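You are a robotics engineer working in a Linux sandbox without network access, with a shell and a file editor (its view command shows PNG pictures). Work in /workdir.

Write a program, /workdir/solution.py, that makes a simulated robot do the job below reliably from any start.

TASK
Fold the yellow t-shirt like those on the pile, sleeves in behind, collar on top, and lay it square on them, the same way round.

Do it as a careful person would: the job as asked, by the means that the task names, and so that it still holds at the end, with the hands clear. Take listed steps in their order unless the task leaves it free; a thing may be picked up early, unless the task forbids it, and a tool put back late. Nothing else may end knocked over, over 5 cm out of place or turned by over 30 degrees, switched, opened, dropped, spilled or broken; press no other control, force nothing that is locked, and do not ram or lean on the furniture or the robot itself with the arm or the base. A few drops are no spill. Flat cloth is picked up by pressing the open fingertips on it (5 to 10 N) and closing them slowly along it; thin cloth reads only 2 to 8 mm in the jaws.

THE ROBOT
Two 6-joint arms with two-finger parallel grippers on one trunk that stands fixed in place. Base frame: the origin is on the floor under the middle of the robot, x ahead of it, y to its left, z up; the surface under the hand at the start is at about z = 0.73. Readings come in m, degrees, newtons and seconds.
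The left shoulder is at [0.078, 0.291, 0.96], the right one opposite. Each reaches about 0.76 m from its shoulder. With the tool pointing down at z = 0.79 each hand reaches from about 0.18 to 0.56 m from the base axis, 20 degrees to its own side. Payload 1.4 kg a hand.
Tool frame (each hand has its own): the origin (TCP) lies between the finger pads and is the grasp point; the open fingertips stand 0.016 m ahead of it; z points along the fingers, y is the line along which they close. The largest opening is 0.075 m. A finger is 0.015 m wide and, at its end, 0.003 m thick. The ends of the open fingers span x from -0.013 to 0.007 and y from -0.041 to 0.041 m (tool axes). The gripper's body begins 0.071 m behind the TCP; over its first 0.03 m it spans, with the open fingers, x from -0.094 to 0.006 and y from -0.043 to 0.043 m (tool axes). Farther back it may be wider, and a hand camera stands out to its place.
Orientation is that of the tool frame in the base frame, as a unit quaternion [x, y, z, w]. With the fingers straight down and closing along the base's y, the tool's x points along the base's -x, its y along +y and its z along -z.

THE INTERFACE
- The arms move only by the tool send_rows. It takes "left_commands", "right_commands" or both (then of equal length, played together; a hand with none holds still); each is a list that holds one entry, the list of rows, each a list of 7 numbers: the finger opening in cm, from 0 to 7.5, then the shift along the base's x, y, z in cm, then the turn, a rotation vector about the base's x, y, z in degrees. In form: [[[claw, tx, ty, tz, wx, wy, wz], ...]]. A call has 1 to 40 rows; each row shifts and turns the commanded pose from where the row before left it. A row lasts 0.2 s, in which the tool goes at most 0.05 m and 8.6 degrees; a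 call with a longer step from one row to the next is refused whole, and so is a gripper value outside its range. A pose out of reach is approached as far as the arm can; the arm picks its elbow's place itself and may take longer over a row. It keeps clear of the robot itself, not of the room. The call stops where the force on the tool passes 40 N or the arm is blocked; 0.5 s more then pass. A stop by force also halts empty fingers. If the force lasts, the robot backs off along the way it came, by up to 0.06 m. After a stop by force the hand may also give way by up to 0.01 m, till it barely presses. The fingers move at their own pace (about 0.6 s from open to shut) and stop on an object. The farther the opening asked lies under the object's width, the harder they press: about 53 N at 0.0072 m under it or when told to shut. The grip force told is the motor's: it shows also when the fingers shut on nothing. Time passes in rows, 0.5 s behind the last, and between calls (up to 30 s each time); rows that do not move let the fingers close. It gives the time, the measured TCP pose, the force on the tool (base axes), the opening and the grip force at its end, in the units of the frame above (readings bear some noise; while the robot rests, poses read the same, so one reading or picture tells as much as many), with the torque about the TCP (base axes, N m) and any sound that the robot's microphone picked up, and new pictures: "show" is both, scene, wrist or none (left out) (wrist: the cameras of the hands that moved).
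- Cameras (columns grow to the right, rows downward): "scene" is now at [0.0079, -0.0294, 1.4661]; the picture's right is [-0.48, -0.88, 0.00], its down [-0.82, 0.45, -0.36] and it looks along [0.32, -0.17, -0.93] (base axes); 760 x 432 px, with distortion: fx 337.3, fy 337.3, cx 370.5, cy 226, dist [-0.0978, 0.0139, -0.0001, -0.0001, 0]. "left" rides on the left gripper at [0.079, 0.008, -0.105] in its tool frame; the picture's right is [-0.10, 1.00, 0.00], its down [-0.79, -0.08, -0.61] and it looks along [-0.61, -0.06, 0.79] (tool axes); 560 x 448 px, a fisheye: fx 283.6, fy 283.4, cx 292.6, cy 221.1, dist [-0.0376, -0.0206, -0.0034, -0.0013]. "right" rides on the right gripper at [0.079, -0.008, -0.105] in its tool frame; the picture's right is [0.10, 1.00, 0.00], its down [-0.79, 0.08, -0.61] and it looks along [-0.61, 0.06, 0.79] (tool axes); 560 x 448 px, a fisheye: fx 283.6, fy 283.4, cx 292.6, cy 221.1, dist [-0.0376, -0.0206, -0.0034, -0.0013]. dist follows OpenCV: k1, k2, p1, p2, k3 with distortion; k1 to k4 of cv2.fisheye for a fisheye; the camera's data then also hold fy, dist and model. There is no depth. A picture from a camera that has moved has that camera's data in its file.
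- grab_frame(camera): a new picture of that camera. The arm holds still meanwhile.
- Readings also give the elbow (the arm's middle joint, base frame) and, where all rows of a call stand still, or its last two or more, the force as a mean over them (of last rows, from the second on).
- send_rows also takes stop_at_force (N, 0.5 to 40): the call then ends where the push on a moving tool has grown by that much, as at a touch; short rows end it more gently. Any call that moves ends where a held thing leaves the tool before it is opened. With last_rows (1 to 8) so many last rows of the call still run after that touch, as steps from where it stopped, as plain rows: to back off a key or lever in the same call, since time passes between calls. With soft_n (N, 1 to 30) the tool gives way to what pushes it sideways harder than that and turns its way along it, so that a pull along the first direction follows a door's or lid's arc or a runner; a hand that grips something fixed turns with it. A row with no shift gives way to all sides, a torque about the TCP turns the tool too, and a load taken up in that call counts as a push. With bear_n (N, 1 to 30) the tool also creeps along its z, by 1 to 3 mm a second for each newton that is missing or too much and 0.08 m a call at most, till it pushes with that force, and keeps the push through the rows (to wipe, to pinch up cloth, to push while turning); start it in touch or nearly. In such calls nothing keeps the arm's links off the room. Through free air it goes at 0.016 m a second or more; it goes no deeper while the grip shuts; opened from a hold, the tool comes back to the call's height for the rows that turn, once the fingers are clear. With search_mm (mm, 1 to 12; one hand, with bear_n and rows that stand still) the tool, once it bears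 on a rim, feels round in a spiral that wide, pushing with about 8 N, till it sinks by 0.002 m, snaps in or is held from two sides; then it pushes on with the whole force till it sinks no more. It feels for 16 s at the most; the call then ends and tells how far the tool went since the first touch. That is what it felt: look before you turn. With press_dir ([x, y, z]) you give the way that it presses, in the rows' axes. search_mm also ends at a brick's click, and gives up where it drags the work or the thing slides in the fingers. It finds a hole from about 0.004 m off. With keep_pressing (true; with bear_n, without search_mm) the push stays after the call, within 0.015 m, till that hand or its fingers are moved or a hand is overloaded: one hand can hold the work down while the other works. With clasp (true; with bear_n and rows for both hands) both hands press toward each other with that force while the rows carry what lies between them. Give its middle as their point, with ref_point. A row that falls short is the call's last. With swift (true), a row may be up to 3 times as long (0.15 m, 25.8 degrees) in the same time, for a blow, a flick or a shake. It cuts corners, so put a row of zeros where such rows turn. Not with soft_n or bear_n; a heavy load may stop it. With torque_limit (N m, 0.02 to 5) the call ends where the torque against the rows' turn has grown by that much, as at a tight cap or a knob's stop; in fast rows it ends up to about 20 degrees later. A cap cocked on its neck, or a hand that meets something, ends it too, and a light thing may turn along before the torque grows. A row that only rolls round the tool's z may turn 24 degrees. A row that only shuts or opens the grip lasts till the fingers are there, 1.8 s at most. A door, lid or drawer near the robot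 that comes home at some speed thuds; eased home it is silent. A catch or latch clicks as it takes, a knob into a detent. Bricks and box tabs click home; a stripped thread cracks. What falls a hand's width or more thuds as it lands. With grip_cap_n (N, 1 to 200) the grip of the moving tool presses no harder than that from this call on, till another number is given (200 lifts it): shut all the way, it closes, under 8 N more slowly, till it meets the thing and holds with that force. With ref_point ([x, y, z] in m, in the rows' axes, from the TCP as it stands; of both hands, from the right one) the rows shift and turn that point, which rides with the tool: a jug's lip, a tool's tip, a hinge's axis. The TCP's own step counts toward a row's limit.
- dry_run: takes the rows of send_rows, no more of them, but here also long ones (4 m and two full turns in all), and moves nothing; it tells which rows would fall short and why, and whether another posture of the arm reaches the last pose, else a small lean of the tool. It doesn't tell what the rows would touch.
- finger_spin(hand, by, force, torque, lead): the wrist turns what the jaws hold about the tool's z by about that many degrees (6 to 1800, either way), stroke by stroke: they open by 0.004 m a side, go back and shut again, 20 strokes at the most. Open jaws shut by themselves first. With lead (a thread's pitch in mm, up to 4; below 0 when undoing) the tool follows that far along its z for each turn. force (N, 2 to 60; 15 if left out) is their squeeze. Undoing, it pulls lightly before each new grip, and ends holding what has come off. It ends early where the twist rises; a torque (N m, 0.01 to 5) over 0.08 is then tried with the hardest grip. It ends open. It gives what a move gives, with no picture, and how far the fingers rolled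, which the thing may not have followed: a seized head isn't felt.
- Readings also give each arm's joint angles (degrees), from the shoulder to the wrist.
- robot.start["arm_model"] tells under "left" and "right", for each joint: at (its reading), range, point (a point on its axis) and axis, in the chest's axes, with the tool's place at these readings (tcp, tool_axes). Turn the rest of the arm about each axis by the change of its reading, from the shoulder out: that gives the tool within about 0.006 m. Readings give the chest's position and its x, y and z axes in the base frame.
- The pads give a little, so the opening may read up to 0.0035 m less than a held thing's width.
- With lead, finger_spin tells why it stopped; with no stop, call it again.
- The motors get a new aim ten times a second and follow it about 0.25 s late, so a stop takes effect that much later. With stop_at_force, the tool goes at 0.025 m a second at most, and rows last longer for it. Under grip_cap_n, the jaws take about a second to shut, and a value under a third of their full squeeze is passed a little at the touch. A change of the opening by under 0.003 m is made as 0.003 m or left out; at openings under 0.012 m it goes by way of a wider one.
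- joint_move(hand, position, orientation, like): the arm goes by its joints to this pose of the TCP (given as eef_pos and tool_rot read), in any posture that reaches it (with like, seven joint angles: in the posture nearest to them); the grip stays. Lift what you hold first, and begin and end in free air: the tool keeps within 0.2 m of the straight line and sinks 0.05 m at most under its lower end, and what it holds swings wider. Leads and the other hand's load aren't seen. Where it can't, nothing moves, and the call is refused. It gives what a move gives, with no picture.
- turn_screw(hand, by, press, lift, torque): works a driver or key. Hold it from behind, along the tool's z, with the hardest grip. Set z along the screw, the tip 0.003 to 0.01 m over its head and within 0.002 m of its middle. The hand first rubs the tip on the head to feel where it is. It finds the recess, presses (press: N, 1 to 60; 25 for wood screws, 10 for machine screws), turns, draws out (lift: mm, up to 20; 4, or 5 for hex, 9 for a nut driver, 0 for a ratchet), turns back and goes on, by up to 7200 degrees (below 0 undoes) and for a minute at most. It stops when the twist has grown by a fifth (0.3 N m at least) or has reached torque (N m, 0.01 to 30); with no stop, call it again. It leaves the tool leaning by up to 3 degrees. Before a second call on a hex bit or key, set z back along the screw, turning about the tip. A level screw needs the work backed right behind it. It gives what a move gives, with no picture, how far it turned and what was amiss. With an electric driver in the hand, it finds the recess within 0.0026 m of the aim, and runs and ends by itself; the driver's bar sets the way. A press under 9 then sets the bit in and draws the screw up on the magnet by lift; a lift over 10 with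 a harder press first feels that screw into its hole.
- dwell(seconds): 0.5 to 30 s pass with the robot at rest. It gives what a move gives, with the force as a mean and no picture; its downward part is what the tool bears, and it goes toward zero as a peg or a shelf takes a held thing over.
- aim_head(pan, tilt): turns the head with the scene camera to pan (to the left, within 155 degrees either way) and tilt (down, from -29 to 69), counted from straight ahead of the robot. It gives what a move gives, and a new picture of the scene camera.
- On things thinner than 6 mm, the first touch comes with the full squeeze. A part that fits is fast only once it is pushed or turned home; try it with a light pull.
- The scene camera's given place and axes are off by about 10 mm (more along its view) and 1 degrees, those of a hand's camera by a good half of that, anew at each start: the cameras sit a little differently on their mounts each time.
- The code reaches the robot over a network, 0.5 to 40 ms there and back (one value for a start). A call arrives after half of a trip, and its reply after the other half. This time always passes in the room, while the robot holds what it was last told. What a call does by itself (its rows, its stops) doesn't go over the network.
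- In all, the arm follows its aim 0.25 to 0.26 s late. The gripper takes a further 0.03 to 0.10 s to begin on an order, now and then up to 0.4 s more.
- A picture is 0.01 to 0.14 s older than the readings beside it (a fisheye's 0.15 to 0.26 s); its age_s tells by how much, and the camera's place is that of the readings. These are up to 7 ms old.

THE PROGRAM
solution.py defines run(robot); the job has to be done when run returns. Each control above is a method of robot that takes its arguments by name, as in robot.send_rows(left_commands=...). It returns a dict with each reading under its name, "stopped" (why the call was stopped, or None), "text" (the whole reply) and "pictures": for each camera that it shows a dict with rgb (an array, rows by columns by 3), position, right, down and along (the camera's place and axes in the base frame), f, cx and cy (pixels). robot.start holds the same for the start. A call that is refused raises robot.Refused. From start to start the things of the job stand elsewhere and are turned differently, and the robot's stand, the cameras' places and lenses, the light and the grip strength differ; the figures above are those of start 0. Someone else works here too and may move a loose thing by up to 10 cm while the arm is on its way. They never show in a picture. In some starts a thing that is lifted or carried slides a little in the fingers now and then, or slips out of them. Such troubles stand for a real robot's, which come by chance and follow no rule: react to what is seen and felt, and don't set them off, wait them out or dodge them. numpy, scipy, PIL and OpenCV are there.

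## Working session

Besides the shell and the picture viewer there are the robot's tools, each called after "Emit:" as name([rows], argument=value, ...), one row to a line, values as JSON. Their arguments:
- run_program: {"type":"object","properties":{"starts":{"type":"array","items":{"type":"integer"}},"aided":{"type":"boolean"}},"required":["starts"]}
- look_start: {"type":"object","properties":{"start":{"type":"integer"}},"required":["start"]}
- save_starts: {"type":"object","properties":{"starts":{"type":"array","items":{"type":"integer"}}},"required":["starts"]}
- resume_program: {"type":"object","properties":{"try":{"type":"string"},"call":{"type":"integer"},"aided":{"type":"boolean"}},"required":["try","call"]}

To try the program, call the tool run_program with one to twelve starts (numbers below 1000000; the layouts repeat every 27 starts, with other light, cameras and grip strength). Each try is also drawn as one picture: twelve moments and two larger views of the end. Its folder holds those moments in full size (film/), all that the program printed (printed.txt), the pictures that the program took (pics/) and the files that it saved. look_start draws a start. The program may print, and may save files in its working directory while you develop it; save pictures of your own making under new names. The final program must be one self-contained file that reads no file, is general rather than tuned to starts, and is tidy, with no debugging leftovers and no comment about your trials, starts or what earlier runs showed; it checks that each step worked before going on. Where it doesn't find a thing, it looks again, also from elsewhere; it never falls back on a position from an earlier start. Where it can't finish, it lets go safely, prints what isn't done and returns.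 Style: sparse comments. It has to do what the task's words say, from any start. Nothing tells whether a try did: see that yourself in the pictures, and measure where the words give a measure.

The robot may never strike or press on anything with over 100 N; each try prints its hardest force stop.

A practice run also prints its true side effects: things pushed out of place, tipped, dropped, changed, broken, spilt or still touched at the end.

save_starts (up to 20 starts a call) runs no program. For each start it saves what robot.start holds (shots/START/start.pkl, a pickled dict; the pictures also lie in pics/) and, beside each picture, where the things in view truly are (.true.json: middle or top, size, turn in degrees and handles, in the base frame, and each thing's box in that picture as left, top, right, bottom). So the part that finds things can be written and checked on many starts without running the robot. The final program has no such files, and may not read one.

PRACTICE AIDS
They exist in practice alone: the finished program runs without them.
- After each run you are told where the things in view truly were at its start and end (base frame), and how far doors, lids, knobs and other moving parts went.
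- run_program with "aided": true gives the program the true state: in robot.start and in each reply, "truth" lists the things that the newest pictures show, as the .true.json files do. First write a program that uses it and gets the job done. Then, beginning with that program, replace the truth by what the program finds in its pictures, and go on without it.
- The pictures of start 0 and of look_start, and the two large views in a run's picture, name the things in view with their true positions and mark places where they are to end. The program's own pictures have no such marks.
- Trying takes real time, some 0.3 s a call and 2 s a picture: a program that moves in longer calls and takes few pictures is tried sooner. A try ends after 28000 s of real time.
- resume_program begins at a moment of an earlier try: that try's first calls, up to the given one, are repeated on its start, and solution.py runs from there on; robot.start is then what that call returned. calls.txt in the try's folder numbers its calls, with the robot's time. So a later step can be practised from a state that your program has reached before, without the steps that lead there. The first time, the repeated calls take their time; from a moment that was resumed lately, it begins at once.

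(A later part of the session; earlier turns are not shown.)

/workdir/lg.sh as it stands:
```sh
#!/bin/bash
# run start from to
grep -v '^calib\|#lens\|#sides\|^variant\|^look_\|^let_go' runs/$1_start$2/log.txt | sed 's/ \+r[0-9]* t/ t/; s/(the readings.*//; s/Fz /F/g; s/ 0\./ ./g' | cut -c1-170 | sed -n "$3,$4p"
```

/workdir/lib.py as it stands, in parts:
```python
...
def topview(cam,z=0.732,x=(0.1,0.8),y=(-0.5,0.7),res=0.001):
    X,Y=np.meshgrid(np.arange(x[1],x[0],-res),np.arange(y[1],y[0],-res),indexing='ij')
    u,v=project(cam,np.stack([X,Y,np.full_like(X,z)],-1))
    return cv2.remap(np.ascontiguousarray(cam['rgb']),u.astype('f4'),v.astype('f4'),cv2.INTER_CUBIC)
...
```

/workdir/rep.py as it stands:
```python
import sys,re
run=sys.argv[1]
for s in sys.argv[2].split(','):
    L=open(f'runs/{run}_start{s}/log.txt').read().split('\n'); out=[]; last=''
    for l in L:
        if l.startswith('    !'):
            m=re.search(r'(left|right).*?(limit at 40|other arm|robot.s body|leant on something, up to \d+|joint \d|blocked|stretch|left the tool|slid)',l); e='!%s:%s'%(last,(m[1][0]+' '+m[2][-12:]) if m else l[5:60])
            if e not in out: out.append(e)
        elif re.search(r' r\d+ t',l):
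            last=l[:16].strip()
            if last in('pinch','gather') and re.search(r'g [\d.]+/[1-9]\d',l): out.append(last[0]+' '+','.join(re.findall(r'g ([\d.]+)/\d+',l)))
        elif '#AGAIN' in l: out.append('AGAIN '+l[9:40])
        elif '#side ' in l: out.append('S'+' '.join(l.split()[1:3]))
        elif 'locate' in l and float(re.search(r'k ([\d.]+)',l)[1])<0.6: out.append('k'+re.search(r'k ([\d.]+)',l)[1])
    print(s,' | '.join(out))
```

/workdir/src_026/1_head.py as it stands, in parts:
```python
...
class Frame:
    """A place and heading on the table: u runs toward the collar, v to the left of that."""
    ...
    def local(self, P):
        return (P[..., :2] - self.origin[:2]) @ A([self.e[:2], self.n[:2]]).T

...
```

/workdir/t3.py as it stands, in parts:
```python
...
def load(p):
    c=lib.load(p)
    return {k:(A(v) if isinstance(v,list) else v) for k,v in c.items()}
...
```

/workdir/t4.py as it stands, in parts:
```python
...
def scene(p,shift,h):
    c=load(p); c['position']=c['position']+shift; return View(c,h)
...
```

Emit:
run_program(starts=[3,16,10,19,18,7,20,5,14,4,21,13], aided=true)

```text
start 3: the program ran to its end; ended at 133 s after 44 calls; force stops 0; side effects: none; picture: runs/027_start3/film.png
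truly, at the start (base frame, m): yellow t-shirt middle [0.403, -0.061, 0.732], its own corners (two of the hem, then the upper outer ends) [[0.194, 0.084, 0.732], [0.202, -0.217, 0.732], [0.51, -0.288, 0.733], [0.497, 0.172, 0.733]], the middle of its top edge [0.583, -0.056, 0.732], 100% lying open; folded yellow t-shirt middle [0.376, 0.347, 0.76], turned -85.0 degrees; checked towel middle [0.256, -0.441, 0.752], its own corners [[0.225, -0.335, 0.731], [0.184, -0.404, 0.731], [0.321, -0.559, 0.731], [0.336, -0.385, 0.737]], 22% lying open; folded yellow t-shirt middle [0.37, 0.352, 0.74], turned -88.0 degrees; teal tray middle [0.522, -0.46, 0.742], turned -90.0 degrees
truly, at the end (base frame, m): yellow t-shirt middle [0.355, 0.334, 0.787], its own corners (two of the hem, then the upper outer ends) [[0.313, 0.232, 0.735], [0.421, 0.319, 0.786], [0.377, 0.311, 0.772], [0.355, 0.371, 0.772]], the middle of its top edge [0.465, 0.375, 0.772], 32% lying open; folded yellow t-shirt middle [0.376, 0.346, 0.76], turned -85.0 degrees; folded yellow t-shirt middle [0.37, 0.352, 0.74], turned -88.0 degrees; checked towel middle [0.256, -0.441, 0.752], its own corners [[0.225, -0.335, 0.731], [0.184, -0.404, 0.731], [0.321, -0.559, 0.731], [0.336, -0.385, 0.737]], 22% lying open; teal tray middle [0.522, -0.46, 0.742], turned -90.0 degrees
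truly, parts that move: second window handle turns from 0 (shut) to 90 (open) degrees: 0 at the start, 0 to 0 on the way, 0 at the end

start 16: the program ran to its end; ended at 117 s after 39 calls; force stops 0; side effects: none; picture: runs/027_start16/film.png
truly, at the start (base frame, m): yellow t-shirt middle [0.466, -0.034, 0.732], its own corners (two of the hem, then the upper outer ends) [[0.271, 0.129, 0.732], [0.251, -0.171, 0.732], [0.551, -0.271, 0.733], [0.582, 0.188, 0.733]], the middle of its top edge [0.646, -0.047, 0.732], 100% lying open; folded yellow t-shirt middle [0.321, 0.321, 0.76], turned -82.0 degrees; folded yellow t-shirt middle [0.314, 0.328, 0.74], turned -85.0 degrees; checked towel middle [0.306, -0.491, 0.752], its own corners [[0.275, -0.385, 0.731], [0.234, -0.454, 0.731], [0.371, -0.609, 0.731], [0.386, -0.435, 0.737]], 22% lying open
truly, at the end (base frame, m): yellow t-shirt middle [0.307, 0.329, 0.785], its own corners (two of the hem, then the upper outer ends) [[0.323, 0.38, 0.772], [0.382, 0.278, 0.772], [0.331, 0.336, 0.779], [0.305, 0.355, 0.8]], the middle of its top edge [0.403, 0.335, 0.772], 27% lying open; folded yellow t-shirt middle [0.321, 0.318, 0.76], turned -82.0 degrees; folded yellow t-shirt middle [0.315, 0.325, 0.74], turned -85.0 degrees; checked towel middle [0.306, -0.491, 0.752], its own corners [[0.275, -0.385, 0.731], [0.234, -0.454, 0.731], [0.371, -0.609, 0.731], [0.386, -0.435, 0.737]], 22% lying open

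start 10: the program ran to its end; ended at 170 s after 57 calls; force stops 0; side effects: none; picture: runs/027_start10/film.png
truly, at the start (base frame, m): yellow t-shirt middle [0.411, -0.02, 0.732], its own corners (two of the hem, then the upper outer ends) [[0.209, 0.135, 0.732], [0.202, -0.166, 0.732], [0.506, -0.253, 0.733], [0.517, 0.208, 0.733]], the middle of its top edge [0.591, -0.024, 0.732], 100% lying open; checked towel middle [0.256, -0.441, 0.752], its own corners [[0.225, -0.335, 0.731], [0.184, -0.404, 0.731], [0.321, -0.559, 0.731], [0.336, -0.385, 0.737]], 22% lying open; folded yellow t-shirt middle [0.394, 0.407, 0.76], turned -96.0 degrees; folded yellow t-shirt middle [0.388, 0.412, 0.74], turned -99.0 degrees; teal tray middle [0.522, -0.46, 0.742], turned -90.0 degrees
truly, at the end (base frame, m): yellow t-shirt middle [0.366, 0.374, 0.79], its own corners (two of the hem, then the upper outer ends) [[0.463, 0.442, 0.772], [0.381, 0.383, 0.772], [0.357, 0.289, 0.777], [0.305, 0.303, 0.775]], the middle of its top edge [0.412, 0.287, 0.779], 24% lying open; folded yellow t-shirt middle [0.391, 0.379, 0.76], turned -99.0 degrees; folded yellow t-shirt middle [0.384, 0.384, 0.74], turned -102.0 degrees; checked towel middle [0.256, -0.441, 0.752], its own corners [[0.225, -0.335, 0.731], [0.184, -0.404, 0.731], [0.321, -0.559, 0.731], [0.336, -0.385, 0.737]], 22% lying open; teal tray middle [0.522, -0.46, 0.742], turned -90.0 degrees
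truly, parts that move: second window handle turns from 0 (shut) to 90 (open) degrees: 0 at the start, 0 to 0 on the way, 0 at the end

start 19: the program ran to its end; ended at 210 s after 71 calls; force stops 0; side effects: none; picture: runs/027_start19/film.png
truly, at the start (base frame, m): yellow t-shirt middle [0.409, 0.01, 0.732], its own corners (two of the hem, then the upper outer ends) [[0.198, 0.152, 0.732], [0.21, -0.149, 0.732], [0.519, -0.216, 0.733], [0.501, 0.244, 0.733]], the middle of its top edge [0.589, 0.017, 0.732], 100% lying open; checked towel middle [0.256, -0.441, 0.752], its own corners [[0.225, -0.335, 0.731], [0.184, -0.404, 0.731], [0.321, -0.559, 0.731], [0.336, -0.385, 0.737]], 22% lying open; folded yellow t-shirt middle [0.468, 0.353, 0.76], turned -84.0 degrees; folded yellow t-shirt middle [0.462, 0.359, 0.74], turned -86.0 degrees
truly, at the end (base frame, m): yellow t-shirt middle [0.467, 0.358, 0.791], its own corners (two of the hem, then the upper outer ends) [[0.491, 0.426, 0.775], [0.469, 0.317, 0.773], [0.492, 0.376, 0.775], [0.509, 0.366, 0.776]], the middle of its top edge [0.547, 0.362, 0.774], 25% lying open; folded yellow t-shirt middle [0.473, 0.334, 0.76], turned -86.0 degrees; checked towel middle [0.256, -0.441, 0.752], its own corners [[0.225, -0.335, 0.731], [0.184, -0.404, 0.731], [0.321, -0.559, 0.731], [0.336, -0.385, 0.737]], 22% lying open; folded yellow t-shirt middle [0.468, 0.334, 0.74], turned -91.0 degrees; second window handle middle [0.679, -0.244, 1.327], turned to 0.0 degrees (shut 0.0, open 90.0); teal tray middle [0.522, -0.46, 0.742], turned -90.0 degrees
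truly, parts that move: second window handle turns from 0 (shut) to 90 (open) degrees: 0 at the start, 0 to 0 on the way, 0 at the end

start 18: the program ran to its end; ended at 183 s after 60 calls; force stops 3, the hardest at 40 N; side effects: none; picture: runs/027_start18/film.png
truly, at the start (base frame, m): yellow t-shirt middle [0.462, -0.008, 0.732], its own corners (two of the hem, then the upper outer ends) [[0.252, 0.137, 0.732], [0.261, -0.164, 0.732], [0.569, -0.235, 0.733], [0.556, 0.225, 0.733]], the middle of its top edge [0.642, -0.003, 0.732], 100% lying open; folded yellow t-shirt middle [0.346, 0.38, 0.76], turned -74.0 degrees; folded yellow t-shirt middle [0.339, 0.387, 0.74], turned -77.0 degrees; checked towel middle [0.307, -0.441, 0.752], its own corners [[0.275, -0.335, 0.731], [0.234, -0.404, 0.731], [0.371, -0.558, 0.731], [0.386, -0.385, 0.737]], 22% lying open
truly, at the end (base frame, m): yellow t-shirt middle [0.368, 0.016, 0.743], its own corners (two of the hem, then the upper outer ends) [[0.435, 0.059, 0.735], [0.427, -0.03, 0.734], [0.441, 0.047, 0.733], [0.396, 0.016, 0.735]], the middle of its top edge [0.481, 0.027, 0.732], 30% lying open; folded yellow t-shirt middle [0.353, 0.361, 0.76], turned -74.0 degrees; folded yellow t-shirt middle [0.345, 0.367, 0.74], turned -77.0 degrees; checked towel middle [0.307, -0.441, 0.752], its own corners [[0.275, -0.335, 0.731], [0.234, -0.404, 0.731], [0.371, -0.558, 0.731], [0.386, -0.385, 0.737]], 22% lying open; teal tray middle [0.572, -0.46, 0.742], turned -90.0 degrees
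truly, parts that move: second window handle turns from 0 (shut) to 90 (open) degrees: 0 at the start, 0 to 0 on the way, 0 at the end; door lever turns from 0 (shut) to 40 (open) degrees: -0 at the start, -0 to -0 on the way, -0 at the end
Not done: the shirt is not folded on the pile; an arm is held up on its way

start 7: the program ran to its end; ended at 146 s after 49 calls; force stops 0; side effects: none; picture: runs/027_start7/film.png
truly, at the start (base frame, m): yellow t-shirt middle [0.492, -0.072, 0.732], its own corners (two of the hem, then the upper outer ends) [[0.271, 0.054, 0.732], [0.306, -0.245, 0.732], [0.619, -0.289, 0.733], [0.565, 0.169, 0.733]], the middle of its top edge [0.671, -0.051, 0.732], 100% lying open; checked towel middle [0.356, -0.492, 0.752], its own corners [[0.325, -0.385, 0.731], [0.284, -0.454, 0.731], [0.421, -0.609, 0.731], [0.436, -0.435, 0.737]], 22% lying open; folded yellow t-shirt middle [0.512, 0.317, 0.76], turned -104.0 degrees; folded yellow t-shirt middle [0.505, 0.323, 0.74], turned -107.0 degrees
truly, at the end (base frame, m): yellow t-shirt middle [0.493, 0.325, 0.785], its own corners (two of the hem, then the upper outer ends) [[0.562, 0.372, 0.777], [0.533, 0.279, 0.772], [0.545, 0.328, 0.784], [0.538, 0.339, 0.797]], the middle of its top edge [0.563, 0.292, 0.772], 28% lying open; checked towel middle [0.356, -0.492, 0.752], its own corners [[0.325, -0.385, 0.731], [0.284, -0.454, 0.731], [0.421, -0.609, 0.731], [0.436, -0.435, 0.737]], 22% lying open; folded yellow t-shirt middle [0.512, 0.316, 0.76], turned -105.0 degrees; folded yellow t-shirt middle [0.505, 0.321, 0.74], turned -107.0 degrees
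truly, parts that move: door lever turns from 0 (shut) to 40 (open) degrees: -0 at the start, -0 to -0 on the way, -0 at the end

start 20: the program ran to its end; ended at 141 s after 47 calls; force stops 0; side effects: none; picture: runs/027_start20/film.png
truly, at the start (base frame, m): yellow t-shirt middle [0.406, -0.05, 0.732], its own corners (two of the hem, then the upper outer ends) [[0.213, 0.116, 0.732], [0.19, -0.184, 0.732], [0.489, -0.287, 0.733], [0.524, 0.172, 0.733]], the middle of its top edge [0.585, -0.063, 0.732], 100% lying open; folded yellow t-shirt middle [0.316, 0.335, 0.76], turned -79.0 degrees; folded yellow t-shirt middle [0.309, 0.341, 0.74], turned -81.0 degrees; checked towel middle [0.256, -0.491, 0.752], its own corners [[0.225, -0.385, 0.731], [0.184, -0.454, 0.731], [0.321, -0.609, 0.731], [0.336, -0.435, 0.737]], 22% lying open
truly, at the end (base frame, m): yellow t-shirt middle [0.303, 0.33, 0.788], its own corners (two of the hem, then the upper outer ends) [[0.326, 0.289, 0.776], [0.355, 0.307, 0.784], [0.31, 0.326, 0.783], [0.301, 0.359, 0.772]], the middle of its top edge [0.377, 0.33, 0.772], 26% lying open; folded yellow t-shirt middle [0.321, 0.326, 0.76], turned -83.0 degrees; folded yellow t-shirt middle [0.314, 0.333, 0.74], turned -86.0 degrees; checked towel middle [0.256, -0.491, 0.752], its own corners [[0.225, -0.385, 0.731], [0.184, -0.454, 0.731], [0.321, -0.609, 0.731], [0.336, -0.435, 0.737]], 22% lying open; teal tray middle [0.522, -0.51, 0.742], turned -90.0 degrees
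truly, parts that move: second window handle turns from 0 (shut) to 90 (open) degrees: 0 at the start, 0 to 0 on the way, 0 at the end

start 5: the program ran to its end; ended at 118 s after 39 calls; force stops 0; side effects: none; picture: runs/027_start5/film.png
truly, at the start (base frame, m): yellow t-shirt middle [0.382, -0.122, 0.732], its own corners (two of the hem, then the upper outer ends) [[0.17, 0.019, 0.732], [0.184, -0.282, 0.732], [0.493, -0.347, 0.733], [0.472, 0.113, 0.733]], the middle of its top edge [0.562, -0.113, 0.732], 100% lying open; folded yellow t-shirt middle [0.356, 0.284, 0.76], turned -103.0 degrees; folded yellow t-shirt middle [0.349, 0.29, 0.74], turned -106.0 degrees; checked towel middle [0.307, -0.541, 0.752], its own corners [[0.275, -0.435, 0.731], [0.234, -0.504, 0.731], [0.371, -0.658, 0.731], [0.386, -0.485, 0.737]], 22% lying open
truly, at the end (base frame, m): yellow t-shirt middle [0.34, 0.286, 0.786], its own corners (two of the hem, then the upper outer ends) [[0.409, 0.32, 0.782], [0.392, 0.242, 0.777], [0.397, 0.293, 0.783], [0.372, 0.281, 0.775]], the middle of its top edge [0.438, 0.245, 0.772], 30% lying open; folded yellow t-shirt middle [0.356, 0.283, 0.76], turned -103.0 degrees; folded yellow t-shirt middle [0.349, 0.289, 0.74], turned -106.0 degrees; checked towel middle [0.307, -0.541, 0.752], its own corners [[0.275, -0.435, 0.731], [0.234, -0.504, 0.731], [0.371, -0.658, 0.731], [0.386, -0.485, 0.737]], 22% lying open; second window handle middle [0.729, -0.344, 1.327], turned to 0.0 degrees (shut 0.0, open 90.0)
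truly, parts that move: door lever turns from 0 (shut) to 40 (open) degrees: -0 at the start, -0 to -0 on the way, -0 at the end; second window handle turns from 0 (shut) to 90 (open) degrees: 0 at the start, 0 to 0 on the way, 0 at the end

start 14: the program ran to its end; ended at 137 s after 45 calls; force stops 0; side effects: none; picture: runs/027_start14/film.png
truly, at the start (base frame, m): yellow t-shirt middle [0.385, -0.056, 0.732], its own corners (two of the hem, then the upper outer ends) [[0.176, 0.089, 0.732], [0.184, -0.212, 0.732], [0.492, -0.284, 0.733], [0.48, 0.177, 0.733]], the middle of its top edge [0.565, -0.051, 0.732], 100% lying open; checked towel middle [0.306, -0.441, 0.752], its own corners [[0.275, -0.335, 0.731], [0.234, -0.404, 0.731], [0.371, -0.559, 0.731], [0.386, -0.385, 0.737]], 22% lying open; folded yellow t-shirt middle [0.381, 0.391, 0.76], turned -115.0 degrees; folded yellow t-shirt middle [0.373, 0.398, 0.74], turned -118.0 degrees; teal tray middle [0.572, -0.46, 0.742], turned -90.0 degrees
truly, at the end (base frame, m): yellow t-shirt middle [0.356, 0.377, 0.786], its own corners (two of the hem, then the upper outer ends) [[0.348, 0.291, 0.742], [0.393, 0.333, 0.783], [0.36, 0.373, 0.776], [0.398, 0.418, 0.772]], the middle of its top edge [0.457, 0.34, 0.772], 31% lying open; folded yellow t-shirt middle [0.381, 0.386, 0.76], turned -117.0 degrees; checked towel middle [0.306, -0.441, 0.752], its own corners [[0.275, -0.335, 0.731], [0.234, -0.404, 0.731], [0.371, -0.559, 0.731], [0.386, -0.385, 0.737]], 22% lying open; folded yellow t-shirt middle [0.372, 0.393, 0.74], turned -119.0 degrees

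start 4: the program ran to its end; ended at 117 s after 39 calls; force stops 0; side effects: none; picture: runs/027_start4/film.png
truly, at the start (base frame, m): yellow t-shirt middle [0.401, -0.084, 0.732], its own corners (two of the hem, then the upper outer ends) [[0.202, 0.074, 0.732], [0.19, -0.227, 0.732], [0.493, -0.318, 0.733], [0.51, 0.142, 0.733]], the middle of its top edge [0.581, -0.091, 0.732], 100% lying open; folded yellow t-shirt middle [0.351, 0.29, 0.76], turned -82.0 degrees; folded yellow t-shirt middle [0.344, 0.297, 0.74], turned -85.0 degrees; checked towel middle [0.256, -0.541, 0.752], its own corners [[0.225, -0.435, 0.731], [0.184, -0.504, 0.731], [0.321, -0.659, 0.731], [0.336, -0.485, 0.737]], 22% lying open; teal tray middle [0.522, -0.56, 0.742], turned -90.0 degrees
truly, at the end (base frame, m): yellow t-shirt middle [0.337, 0.298, 0.785], its own corners (two of the hem, then the upper outer ends) [[0.381, 0.332, 0.772], [0.404, 0.272, 0.774], [0.389, 0.331, 0.792], [0.385, 0.311, 0.786]], the middle of its top edge [0.439, 0.322, 0.772], 29% lying open; folded yellow t-shirt middle [0.351, 0.288, 0.76], turned -83.0 degrees; folded yellow t-shirt middle [0.344, 0.295, 0.74], turned -85.0 degrees; checked towel middle [0.256, -0.541, 0.752], its own corners [[0.225, -0.435, 0.731], [0.184, -0.504, 0.731], [0.321, -0.659, 0.731], [0.336, -0.485, 0.737]], 22% lying open
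truly, parts that move: second window handle turns from 0 (shut) to 90 (open) degrees: 0 at the start, 0 to 0 on the way, 0 at the end

start 21: the program ran to its end; ended at 120 s after 40 calls; force stops 0; side effects: none; picture: runs/027_start21/film.png
truly, at the start (base frame, m): yellow t-shirt middle [0.4, -0.119, 0.732], its own corners (two of the hem, then the upper outer ends) [[0.227, 0.068, 0.732], [0.17, -0.228, 0.733], [0.455, -0.364, 0.733], [0.543, 0.088, 0.733]], the middle of its top edge [0.576, -0.154, 0.732], 100% lying open; folded yellow t-shirt middle [0.376, 0.265, 0.76], turned -63.0 degrees; folded yellow t-shirt middle [0.367, 0.268, 0.74], turned -66.0 degrees; checked towel middle [0.256, -0.541, 0.752], its own corners [[0.225, -0.435, 0.731], [0.184, -0.504, 0.731], [0.321, -0.659, 0.731], [0.336, -0.485, 0.737]], 22% lying open
truly, at the end (base frame, m): yellow t-shirt middle [0.352, 0.269, 0.786], its own corners (two of the hem, then the upper outer ends) [[0.388, 0.345, 0.78], [0.431, 0.27, 0.774], [0.371, 0.302, 0.782], [0.368, 0.291, 0.776]], the middle of its top edge [0.448, 0.302, 0.772], 29% lying open; folded yellow t-shirt middle [0.377, 0.263, 0.76], turned -64.0 degrees; folded yellow t-shirt middle [0.368, 0.267, 0.74], turned -67.0 degrees; checked towel middle [0.256, -0.541, 0.752], its own corners [[0.225, -0.435, 0.731], [0.184, -0.504, 0.731], [0.321, -0.659, 0.731], [0.336, -0.485, 0.737]], 22% lying open
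truly, parts that move: second window handle turns from 0 (shut) to 90 (open) degrees: 0 at the start, 0 to 0 on the way, 0 at the end; door lever turns from 0 (shut) to 40 (open) degrees: -0 at the start, -0 to -0 on the way, -0 at the end

start 13: the program ran to its end; ended at 142 s after 49 calls; force stops 0; side effects: none; picture: runs/027_start13/film.png
truly, at the start (base frame, m): yellow t-shirt middle [0.381, -0.046, 0.732], its own corners (two of the hem, then the upper outer ends) [[0.178, 0.107, 0.732], [0.174, -0.194, 0.733], [0.479, -0.278, 0.733], [0.485, 0.183, 0.733]], the middle of its top edge [0.561, -0.048, 0.732], 100% lying open; checked towel middle [0.306, -0.441, 0.752], its own corners [[0.275, -0.335, 0.731], [0.234, -0.404, 0.731], [0.371, -0.559, 0.731], [0.386, -0.385, 0.737]], 22% lying open; folded yellow t-shirt middle [0.394, 0.434, 0.76], turned -121.0 degrees; folded yellow t-shirt middle [0.385, 0.444, 0.74], turned -124.0 degrees; teal tray middle [0.572, -0.46, 0.742], turned -90.0 degrees
truly, at the end (base frame, m): yellow t-shirt middle [0.364, 0.413, 0.786], its own corners (two of the hem, then the upper outer ends) [[0.452, 0.412, 0.775], [0.382, 0.363, 0.775], [0.434, 0.402, 0.78], [0.404, 0.386, 0.782]], the middle of its top edge [0.44, 0.346, 0.772], 30% lying open; folded yellow t-shirt middle [0.378, 0.405, 0.76], turned -125.0 degrees; checked towel middle [0.306, -0.441, 0.752], its own corners [[0.275, -0.335, 0.731], [0.234, -0.404, 0.731], [0.371, -0.559, 0.731], [0.386, -0.385, 0.737]], 22% lying open; folded yellow t-shirt middle [0.369, 0.417, 0.74], turned -127.0 degrees; teal tray middle [0.572, -0.46, 0.742], turned -90.0 degrees; second window handle middle [0.729, -0.244, 1.327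], turned to 0.0 degrees (shut 0.0, open 90.0)
truly, parts that move: second window handle turns from 0 (shut) to 90 (open) degrees: 0 at the start, 0 to 0 on the way, 0 at the end
```

```bash
cd /workdir; python3 rep.py 027 3,16,10,19,18,7,20,5,14,4,21,13; cat > seq2.py <<'E'
import sys,glob,json,numpy as np,cv2,lib
from PIL import Image, ImageDraw
run=sys.argv[1]; S=sys.argv[2].split(',')
def norm(a):
    a=a.astype(float); return np.clip((a/np.percentile(a,98))**0.8*235,0,255).astype('u1')
n=200; cols=3 if len(S)>4 else 2; W=Image.new('RGB',((n*3+8)*cols,n*((len(S)+cols-1)//cols)))
for i,s in enumerate(S):
    P=sorted(glob.glob(f'runs/{run}_start{s}/p*look*scene.png'))
    for j,(tag,w) in enumerate((('fold_side',0.22),('fold_half',0.15),('',0.15))):
        Q=[p for p in P if tag in p]
        if not Q: continue
        p=Q[-1]; c=lib.load(p[:-4]); c['position']=np.array(c['position'])+c['eye']; T=c.get('truth') or []
        t=[t for t in T if t['name']=='yellow t-shirt']
        m=np.array(t[0]['centre']) if t else np.array([0.42,0,0.73]) if tag else np.array([0.4,0.36,0.79])
        im=Image.fromarray(norm(lib.topview(c,z=0.735 if m[2]<0.77 else 0.785,x=(m[0]-w,m[0]+w),y=(m[1]-w,m[1]+w),res=2*w/n)))
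        ImageDraw.Draw(im).text((3,3),s+' '+p.split('/')[-1][:-10].replace('look_',''),fill='red'); W.paste(im,(i%cols*(n*3+8)+j*n,i//cols*n))
W.save('v/a.png')
E
python3 seq2.py 027 3,16,10,19,18,7,20,5,14,4,21,13
cat > tr.py <<'E'
import sys,glob,json,numpy as np,solution as S
run=sys.argv[1]
for s in sys.argv[2].split(','):
    P=sorted(glob.glob(f'runs/{run}_start{s}/p*look*scene.json')); out=s.rjust(3)
    for tag in ('fold_half',''):
        Q=[p for p in P if tag in p]
        if not Q: continue
        T=json.load(open(Q[-1])).get('truth') or []; t=[t for t in T if t['name']=='yellow t-shirt']
        if not t: continue
        t=t[0]; c=np.array(t['corners']); p=sorted([q for q in T if q['name'].startswith('folded')],key=lambda q:-q['centre'][2])
        if t['centre'][2]>0.77: F=S.Frame(p[0]['centre'],p[0]['yaw']+90); base=0.771
        else: F=S.Frame(c.mean(0),0); base=0.73
        c=F.local(c); c=c[np.argsort(c[:,0])]; near,far=c[:2],c[2:]; near=near[np.argsort(-near[:,1])]; far=far[np.argsort(-far[:,1])]
        f=lambda a:'(%s)'%' '.join('%d,%d'%tuple(np.round(q*1000)) for q in np.atleast_2d(a))
        out+=' | near%s far%s hem%s neck%s h%d'%(f(near),f(far),f(F.local(np.array(t['own_corners'][:2]))),f(F.local(np.array(t['neck']))),1000*(t['top_z']-base))
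    print(out)
E
python3 tr.py 027 3,16,10,19,18,7,20,5,14,4,21,13
```

```text
3 S1 left | p 4.0 | p 4.6 | S-1 right | p 3.3 | p 3.6 | p 6.6,4.6 | p 5.9 | g 6.3,3.6
16 S1 left | p 3.7 | p 4.3 | S-1 right | p 3.2 | p 3.7 | p 7.7,7.8 | g 8.7,7.7
10 S1 left | p 3.2 | p 3.8 | S-1 right | p 3.5 | p 2.4 | p 4.6,3.8 | p 4.2,4.2 | p 4.2,3.5 | g 1.8,5.9 | g 2.4 | g 2.1 | k0.00
19 S-1 right | p 3.6 | p 2.6 | S1 left | p 3.9 | p 2.4,3.9 | p 3.2,3.7 | p 0.0,4.1 | AGAIN the fingers do not take the clo | p 4.1,5.4 | p 4.1 | p 5.3 | k0.47 | AGAIN the cloth is not where it was s | k0.45 | g 4.4,6.0 | g 4.6 | k0.00
18 S1 right | p 3.7 | p 3.9 | S-1 left | p 3.9 | p 3.9 | p 7.5,4.6 | p 7.3 | g 7.0,5.3 | g 3.6 | !gather:r limit at 40 | AGAIN an arm is held up on its way | AGAIN an arm is held up on its way | AGAIN an arm is held up on its way
7 S1 right | p 3.0 | p 4.2 | S-1 left | k0.52 | AGAIN the cloth is not where it was s | S-1 left | p 5.0 | k0.57 | p 3.8 | k0.59 | p 3.4,3.8 | p 5.0,5.0 | p 4.6,6.2 | g 6.6,7.4
20 S1 right | p 3.7 | p 4.1 | S-1 left | p 3.1 | p 3.7 | p 6.1,3.7 | p 4.1 | p 4.8 | g 3.7,8.2
5 S1 right | p 3.6 | p 3.6 | S-1 left | p 7.6,7.6 | g 6.4,7.2
14 S1 right | p 4.0 | p 4.0 | S-1 left | p 3.2 | p 2.5 | p 4.3,4.0 | p 4.3,4.7 | p 4.3,5.0 | g 5.8,3.6 | g 7.2
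4 S1 right | p 4.0 | p 4.0 | S-1 left | p 3.7 | p 2.5 | p 6.8,6.5 | g 9.0,6.5
21 S1 right | S-1 left | p 8.5,7.1 | g 8.5,7.1
13 S1 right | p 2.9 | p 3.6 | S-1 left | p 3.8 | p 4.1 | p 3.1,5.0 | p 4.0,6.7 | p 4.3 | g 7.2,8.8
  3 | near(-79,79 -99,-82) far(82,96 94,-92) hem(27,17 51,-64) neck(100,5) h37 | near(-104,44 -90,-113) far(66,109 87,-75) hem(-73,-108 42,-31) neck(91,21) h47
 16 | near(-85,78 -85,-78) far(83,82 88,-84) hem(6,40 76,-38) neck(88,-1) h43 | near(-89,92 -97,-67) far(83,82 77,-76) hem(11,61 55,-48) neck(84,5) h37
 10 | near(-93,57 -69,-96) far(53,106 110,-66) hem(64,76 26,24) neck(98,10) h49 | near(-88,51 -90,-92) far(32,102 87,-77) hem(61,73 -11,2) neck(35,-88) h66
 19 | near(-92,92 -81,-70) far(98,76 76,-98) hem(30,84 33,3) neck(106,-18) h53 | near(-102,92 -56,-71) far(60,118 85,-47) hem(24,91 -5,-17) neck(76,23) h51
 18 | near(-94,68 -87,-75) far(80,102 101,-94) hem(62,42 52,-41) neck(106,9) h38 | near(-96,68 -91,-76) far(83,94 103,-86) hem(59,42 51,-47) neck(105,10) h38
  7 | near(-104,74 -77,-88) far(78,109 102,-96) hem(45,78 48,-21) neck(107,-2) h38 | near(-113,82 -96,-86) far(63,97 68,-99) hem(34,67 30,-30) neck(55,-10) h38
 20 | near(-90,74 -83,-83) far(72,104 103,-94) hem(64,50 57,-40) neck(105,2) h42 | near(-82,95 -99,-70) far(80,91 83,-77) hem(0,-37 31,-23) neck(56,-3) h44
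  5 | near(-100,75 -85,-81) far(87,94 97,-88) hem(44,62 56,-34) neck(101,-13) h48 | near(-91,85 -93,-84) far(81,86 86,-93) hem(43,48 44,-32) neck(88,-19) h44
 14 | near(-94,68 -92,-76) far(83,102 103,-94) hem(22,13 50,-39) neck(107,2) h35 | near(-52,84 -98,-100) far(72,81 95,-90) hem(14,-100 35,-42) neck(89,-6) h44
  4 | near(-96,74 -81,-90) far(82,100 95,-83) hem(35,19 66,-34) neck(98,17) h38 | near(-96,91 -86,-84) far(78,97 76,-79) hem(35,40 51,-22) neck(91,23) h40
 21 | near(-91,82 -93,-82) far(86,86 99,-85) hem(54,62 66,-43) neck(98,-9) h39 | near(-103,100 -97,-69) far(75,97 88,-63) hem(46,69 52,-17) neck(81,4) h40
 13 | near(-90,74 -86,-82) far(78,104 99,-94) hem(65,55 56,-37) neck(103,0) h40 | near(-96,77 -103,-81) far(72,92 64,-97) hem(57,48 27,-32) neck(85,-13) h40
```

View /workdir/v/a.png

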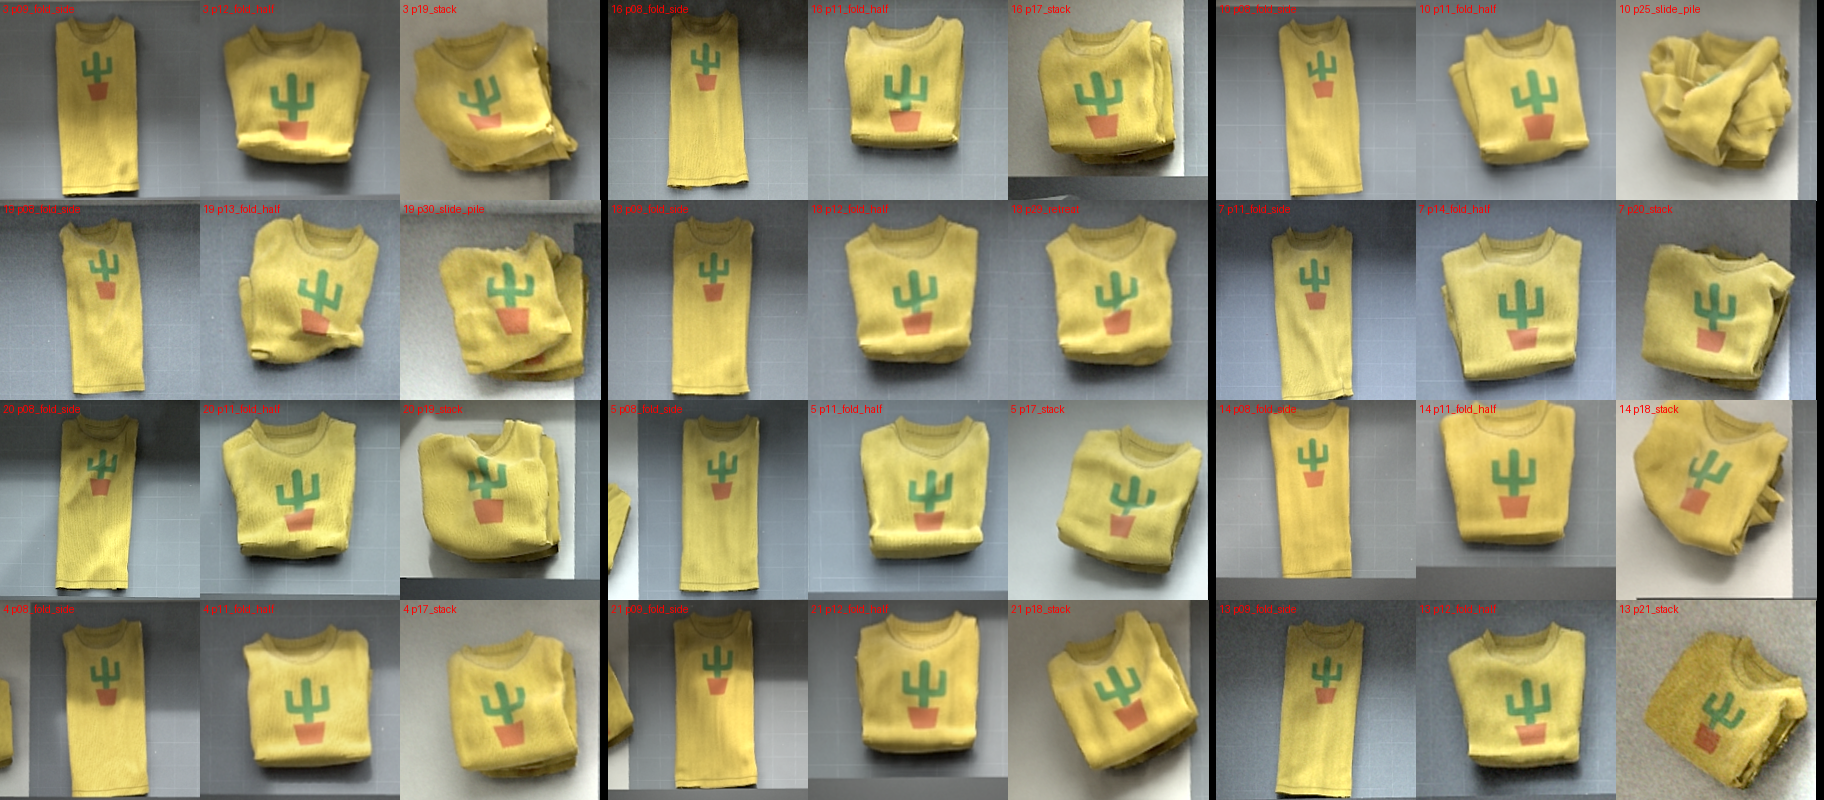

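```bash
cd /workdir && grep -n '#packet' runs/027_start18/log.txt | head -1; ./lg.sh 027 18 1 200 | sed -n '/#reach/,$p' | head -42
```

```text
68:  #packet [0.408,0.012,0.73] 2.262 [[0.086,-0.086],[0.091,-0.089],[0.094,-0.092],[0.097,-0.095],[0.066,-0.086],[0.0,0.0]] [-0.142,-0.096] [0.072,0.097]
  #reach l[14.321,12.0,-35.0] r[13.928,31.507,59.189] 337.188
  #pile [0.343,0.374,0.73] 14.321 .010
slide_pile t96.9 | l .306 .503 .794 (103 5 0) e[2,3,4] F2 g 75.0/0
   locate l change [-2,3] d [0,-3,1] rot [-1,-1,0] k .92 n 105
slide_pile t98.9 | l .311 .468 .737 (104 -4 0) e[-3,2,1] F1 g 75.0/0
slide_pile t100.0 | l .318 .446 .737 (104 -10 0) e[-2,6,1] F1 g 75.0/0
  #truth corners [[0.283,-0.055],[0.471,-0.074],[0.45,0.122],[0.276,0.088]] own [[0.432,0.062],[0.422,-0.021],[0.433,0.047],[0.393,0.021]] neck [0.476,0.029] top .768 pil
slide_pile t102.6 | l .309 .478 .867 (104 0 0) e[0,-5,-3] F-2 g 75.0/0
  #truth corners [[0.283,-0.055],[0.471,-0.074],[0.45,0.122],[0.276,0.088]] own [[0.432,0.062],[0.422,-0.021],[0.433,0.047],[0.393,0.021]] neck [0.476,0.029] top .768 pil
  #reach l[14.414,12.228,-33.855] r[14.047,29.799,57.424] 284.891
  #pile [0.349,0.354,0.73] 14.412 .000
stack t111.3 | l .334 .411 .835 (14 12 -34) e[-1,5,4] F1 g 14.9/0 | r .370 .325 .833 (13 29 44) e[-1,-4,2] F1 g 14.9/0
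   locate l change [1,-4] d [2,-6,1] rot [-2,-2,2] k .94 n 245
   locate r change [11,4] d [1,-21,1] rot [1,1,-2] k .98 n 226
stack t113.5 | l .298 .413 .917 (15 10 -35) e[-2,-4,-4] F-1 g 14.9/0 | r .336 .300 .908 (13 28 37) e[-1,-2,-13] F-2 g 14.9/0
  #packet [0.408,0.012,0.73] 2.262 [[0.086,-0.086],[0.091,-0.089],[0.094,-0.092],[0.097,-0.095],[0.066,-0.086],[0.0,0.0]] [-0.142,-0.096] [0.072,0.097]
gather t117.2 | l .404 .104 .791 (2 12 -12) e[0,-1,7] F2 g 56.3/0 | r .421 -0.051 .788 (2 29 12) e[-1,2,4] F1 g 55.8/0
   locate l change [0,-6] d [1,-7,1] rot [-1,-4,1] k .98 n 265
   locate r change [10,5] d [0,-19,1] rot [3,-4,-2] k .85 n 270
gather t122.1 | l .402 .082 .735 (2 11 -28) e[-3,4,0] F3 g 7.0/11 | r .414 -0.029 .738 (2 30 29) e[3,-3,3] F4 g 5.3/10
gather t124.1 | r .407 -0.049 .775 (1 28 12) e[-5,0,-9] F-1 g 55.6/0
gather t128.0 | r .403 -0.027 .740 (2 30 29) e[4,0,5] F4 g 3.6/60
gather t129.8 | r .396 -0.052 .779 (1 28 12) e[-4,-2,-5] F-2 g 56.1/0
gather t133.7 | r .390 -0.038 .742 (1 29 26) e[3,-11,7] F1 g 6.7/6
    ! stopped in row 17 (right hand): the force on the tool passed its limit at 40 N 
  #AGAIN an arm is held up on its way
  #truth corners [[0.287,-0.059],[0.48,-0.061],[0.449,0.121],[0.278,0.084]] own [[0.434,0.061],[0.427,-0.023],[0.438,0.049],[0.395,0.018]] neck [0.48,0.032] top .768 pile
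stack t143.3 | l .340 .415 .843 (13 14 -33) e[6,3,12] F1 g 15.0/0 | r .358 .317 .833 (13 28 40) e[-4,-6,2] F0 g 14.9/0
   locate l change [-1,2] d [0,-5,0] rot [0,-2,1] k .97 n 237
   locate r change [-2,-5] d [-2,-24,-2] rot [-1,1,-2] k .91 n 257
stack t145.4 | l .302 .415 .923 (14 12 -35) e[4,-3,2] F-2 g 15.0/0 | r .339 .302 .909 (14 29 38) e[-3,-4,-12] F0 g 14.9/0
  #packet [0.408,0.016,0.73] 6.409 [[0.083,-0.082],[0.083,-0.083],[0.085,-0.084],[0.089,-0.094],[0.064,-0.085],[0.0,0.0]] [-0.145,-0.096] [0.075,0.089]
gather t149.0 | l .405 .103 .798 (5 13 -12) e[7,-3,14] F1 g 55.8/0 | r .416 -0.050 .786 (6 29 11) e[-2,-2,2] F1 g 55.5/0
   locate l change [2,0] d [3,-8,2] rot [-1,-4,1] k .98 n 271
   locate r change [0,-1] d [0,-19,0] rot [1,-4,-2] k .80 n 284
gather t152.5 | l .391 .094 .741 (6 12 -16) e[-4,20,5] F-0 g 35.8/0 | r .416 -0.041 .740 (5 29 14) e[0,-29,5] F2 g 35.8/0
    ! stopped in row 11 (right hand): the force on the tool passed its limit at 40 N 
  #AGAIN an arm is held up on its way
  #truth corners [[0.286,-0.059],[0.474,-0.073],[0.459,0.112],[0.28,0.084]] own [[0.435,0.06],[0.427,-0.028],[0.44,0.047],[0.396,0.017]] neck [0.481,0.029] top .768 pile 
stack t163.4 | l .333 .418 .835 (13 13 -33) e[5,4,4] F2 g 14.9/0 | r .362 .325 .835 (14 29 42) e[-1,0,4] F1 g 15.1/0
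   locate l change [-6,4] d [2,-5,0] rot [0,-1,1] k .93 n 250
   locate r change [-1,-3] d [-3,-24,-2] rot [-2,1,-2] k .92 n 265
```

```bash
cd /workdir && cat > sh3.py <<'E'
import glob,sys
from PIL import Image, ImageDraw
import numpy as np
run=sys.argv[1]; S=sys.argv[2].split(','); pat=sys.argv[3]; k=int(sys.argv[4])
w,h=300,240
W=Image.new('RGB',(w*k,h*len(S)))
for i,s in enumerate(S):
    P=[p for p in sorted(glob.glob(f'runs/{run}_start{s}/p*{pat}*.png')) if 'look' not in p][-k:]
    for j,p in enumerate(P):
        im=Image.open(p).convert('RGB')
        im=im.crop((230,70,510,294)) if 'scene' in p else im.crop((50,0,510,368))
        im=im.resize((w,h),Image.BICUBIC); a=np.array(im).astype(float); im=Image.fromarray(np.clip((a/np.percentile(a,97))**0.8*235,0,255).astype('u1'))
        ImageDraw.Draw(im).text((3,3),p[9:],fill='red'); W.paste(im,(j*w,i*h))
W.save('v/a.png')
E
python3 sh3.py 027 5,7,13 stack 5; for s in 5 7 13; do grep '^stack' runs/027_start$s/log.txt | sed 's/ \+r[0-9]* t/ t/; s/Fz /F/g; s/ 0\./ ./g' | tail -4 | head -3; done
```

```text
stack t104.1 | l .316 .060 .911 (1 11 -34) e[0,6,-9] F-2 g 6.4/13 | r .325 -0.059 .912 (0 11 34) e[-1,-4,-8] F-1 g 7.2/14
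stack t108.4 | l .331 .337 .920 (-12 11 -35) e[-2,-4,0] F-0 g 6.4/13 | r .315 .238 .923 (-12 11 35) e[1,-4,3] F-2 g 7.2/13
stack t111.4 | l .369 .334 .790 (-12 11 -34) e[-3,2,3] F1 g 6.4/14 | r .353 .236 .796 (-13 11 35) e[1,2,9] F-0 g 7.2/14
stack t131.9 | l .389 .070 .911 (4 17 -34) e[-1,2,-9] F-3 g 6.4/12 | r .404 -0.058 .909 (3 18 34) e[-2,-2,-11] F-2 g 7.2/14
stack t136.6 | l .486 .377 .922 (-14 18 -26) e[-4,-5,2] F0 g 6.4/11 | r .464 .266 .920 (-15 19 48) e[-2,-4,0] F-0 g 7.0/13
stack t139.8 | l .524 .375 .794 (-14 17 -29) e[-5,3,7] F1 g 6.4/12 | r .503 .263 .799 (-15 20 50) e[-1,4,12] F2 g 7.0/13
stack t126.3 | l .312 .078 .912 (5 12 -34) e[-2,1,-8] F-2 g 7.0/11 | r .319 -0.030 .911 (4 8 34) e[1,-3,-9] F-2 g 8.5/20
stack t131.6 | l .383 .467 .920 (-35 13 -11) e[-3,-6,0] F-2 g 6.7/9 | r .322 .397 .918 (-33 10 65) e[1,-6,-2] F0 g 8.1/18
stack t134.9 | l .418 .453 .793 (-35 13 -27) e[0,3,6] F1 g 6.7/9 | r .351 .383 .800 (-35 8 60) e[-3,3,13] F1 g 8.1/18
```

View /workdir/v/a.png

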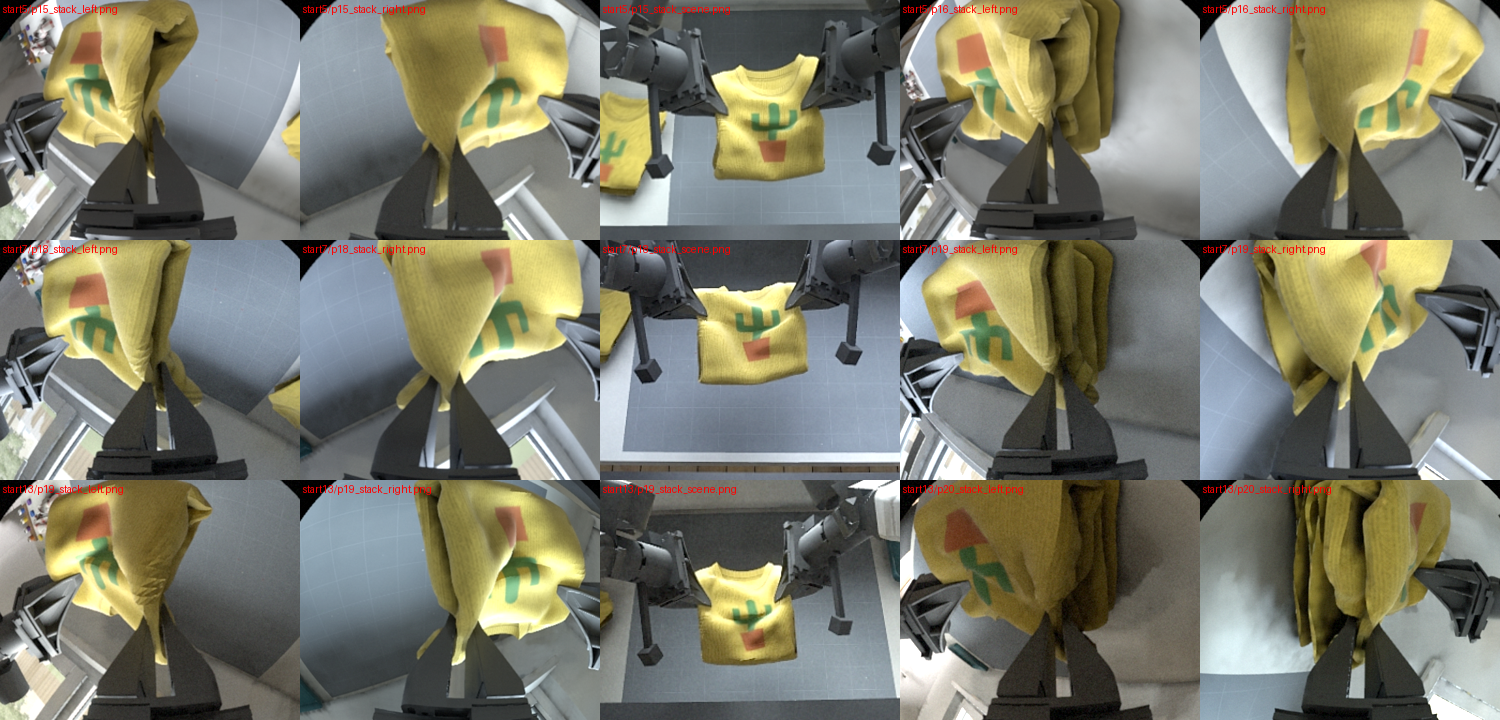

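```bash
cd /workdir && grep -n -B1 -A3 'stopped in' runs/027_start18/log.txt | cut -c1-250 | head -30; tail -22 runs/027_start18/calls.txt | cut -c1-200; python3 sh3.py 027 18 gather 12; python3 - <<'E'
from PIL import Image
im=Image.open('/workdir/v/a.png'); W=Image.new('RGB',(1800,480)); W.paste(im.crop((0,0,1800,240)),(0,0)); W.paste(im.crop((1800,0,3600,240)),(0,240)); W.save('/workdir/v/a.png')
E
```

```text
76-gather           r968 t133.7 | r 0.390 -0.038 0.742 (1 29 26) e[3,-11,7] Fz 1 g 6.7/6
77:    ! stopped in row 17 (right hand): the force on the tool passed its limit at 40 N (the readings are from after the stop); the commanded pose is now the measured one
78-  #AGAIN an arm is held up on its way
79-let_go           r988 t136.1 | l 0.395 0.190 0.828 (1 12 -9) e[-2,-5,3] Fz -2 g 30.0/0 | r 0.363 -0.157 0.818 (1 28 7) e[-9,-5,-11] Fz -2 g 29.8/0
80-look_retreat     r992 t138.2 | l 0.365 0.336 1.081 (0 50 0) e[6,-2,1] Fz -3 g 30.0/0 | r 0.359 -0.315 1.071 (-1 48 -1) e[-2,-3,-9] Fz -4 g 29.8/0
--
90-gather           r1030 t152.5 | l 0.391 0.094 0.741 (6 12 -16) e[-4,20,5] Fz -0 g 35.8/0 | r 0.416 -0.041 0.740 (5 29 14) e[0,-29,5] Fz 2 g 35.8/0
91:    ! stopped in row 11 (right hand): the force on the tool passed its limit at 40 N (the readings are from after the stop); the commanded pose is now the measured one
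92-  #AGAIN an arm is held up on its way
93-let_go           r1056 t155.8 | l 0.384 0.198 0.830 (6 11 -5) e[2,-5,-4] Fz -2 g 29.8/0 | r 0.401 -0.145 0.827 (5 29 4) e[1,6,-2] Fz 0 g 30.1/0
94-look_retreat     r1060 t158.0 | l 0.358 0.339 1.077 (0 49 0) e[5,0,-3] Fz -0 g 29.8/0 | r 0.362 -0.308 1.074 (0 49 0) e[1,1,-6] Fz -2 g 30.1/0
--
104-gather           r1102 t173.1 | l 0.395 0.085 0.736 (5 11 -21) e[-3,13,0] Fz -1 g 22.3/0 | r 0.415 -0.034 0.740 (5 29 21) e[2,-18,5] Fz 0 g 22.1/0
105:    ! stopped in row 14 (right hand): the force on the tool passed its limit at 40 N (the readings are from after the stop); the commanded pose is now the measured one
106-  #AGAIN an arm is held up on its way
107-let_go           r1158 t180.8 | l 0.382 0.194 0.822 (5 11 -6) e[-5,-3,-6] Fz -1 g 29.5/0 | r 0.398 -0.142 0.826 (5 29 6) e[-1,4,-3] Fz 0 g 30.0/0
108-look_retreat     r1163 t182.9 | l 0.353 0.340 1.075 (0 49 0) e[0,0,-5] Fz -3 g 29.5/0 | r 0.361 -0.311 1.073 (0 49 0) e[1,2,-7] Fz -3 g 30.0/0
39 111.3 s send_rows
40 113.5 s send_rows
41 117.2 s send_rows
42 122.1 s send_rows
43 124.1 s send_rows
44 128.0 s send_rows
45 129.8 s send_rows
46 133.7 s send_rows
47 136.1 s send_rows
48 138.2 s send_rows
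49 143.3 s send_rows
50 145.4 s send_rows
51 149.0 s send_rows
52 152.5 s send_rows
53 155.8 s send_rows
54 158.0 s send_rows
55 163.4 s send_rows
56 165.4 s send_rows
57 168.9 s send_rows
58 173.1 s send_rows
59 180.8 s send_rows
60 182.9 s send_rows
```

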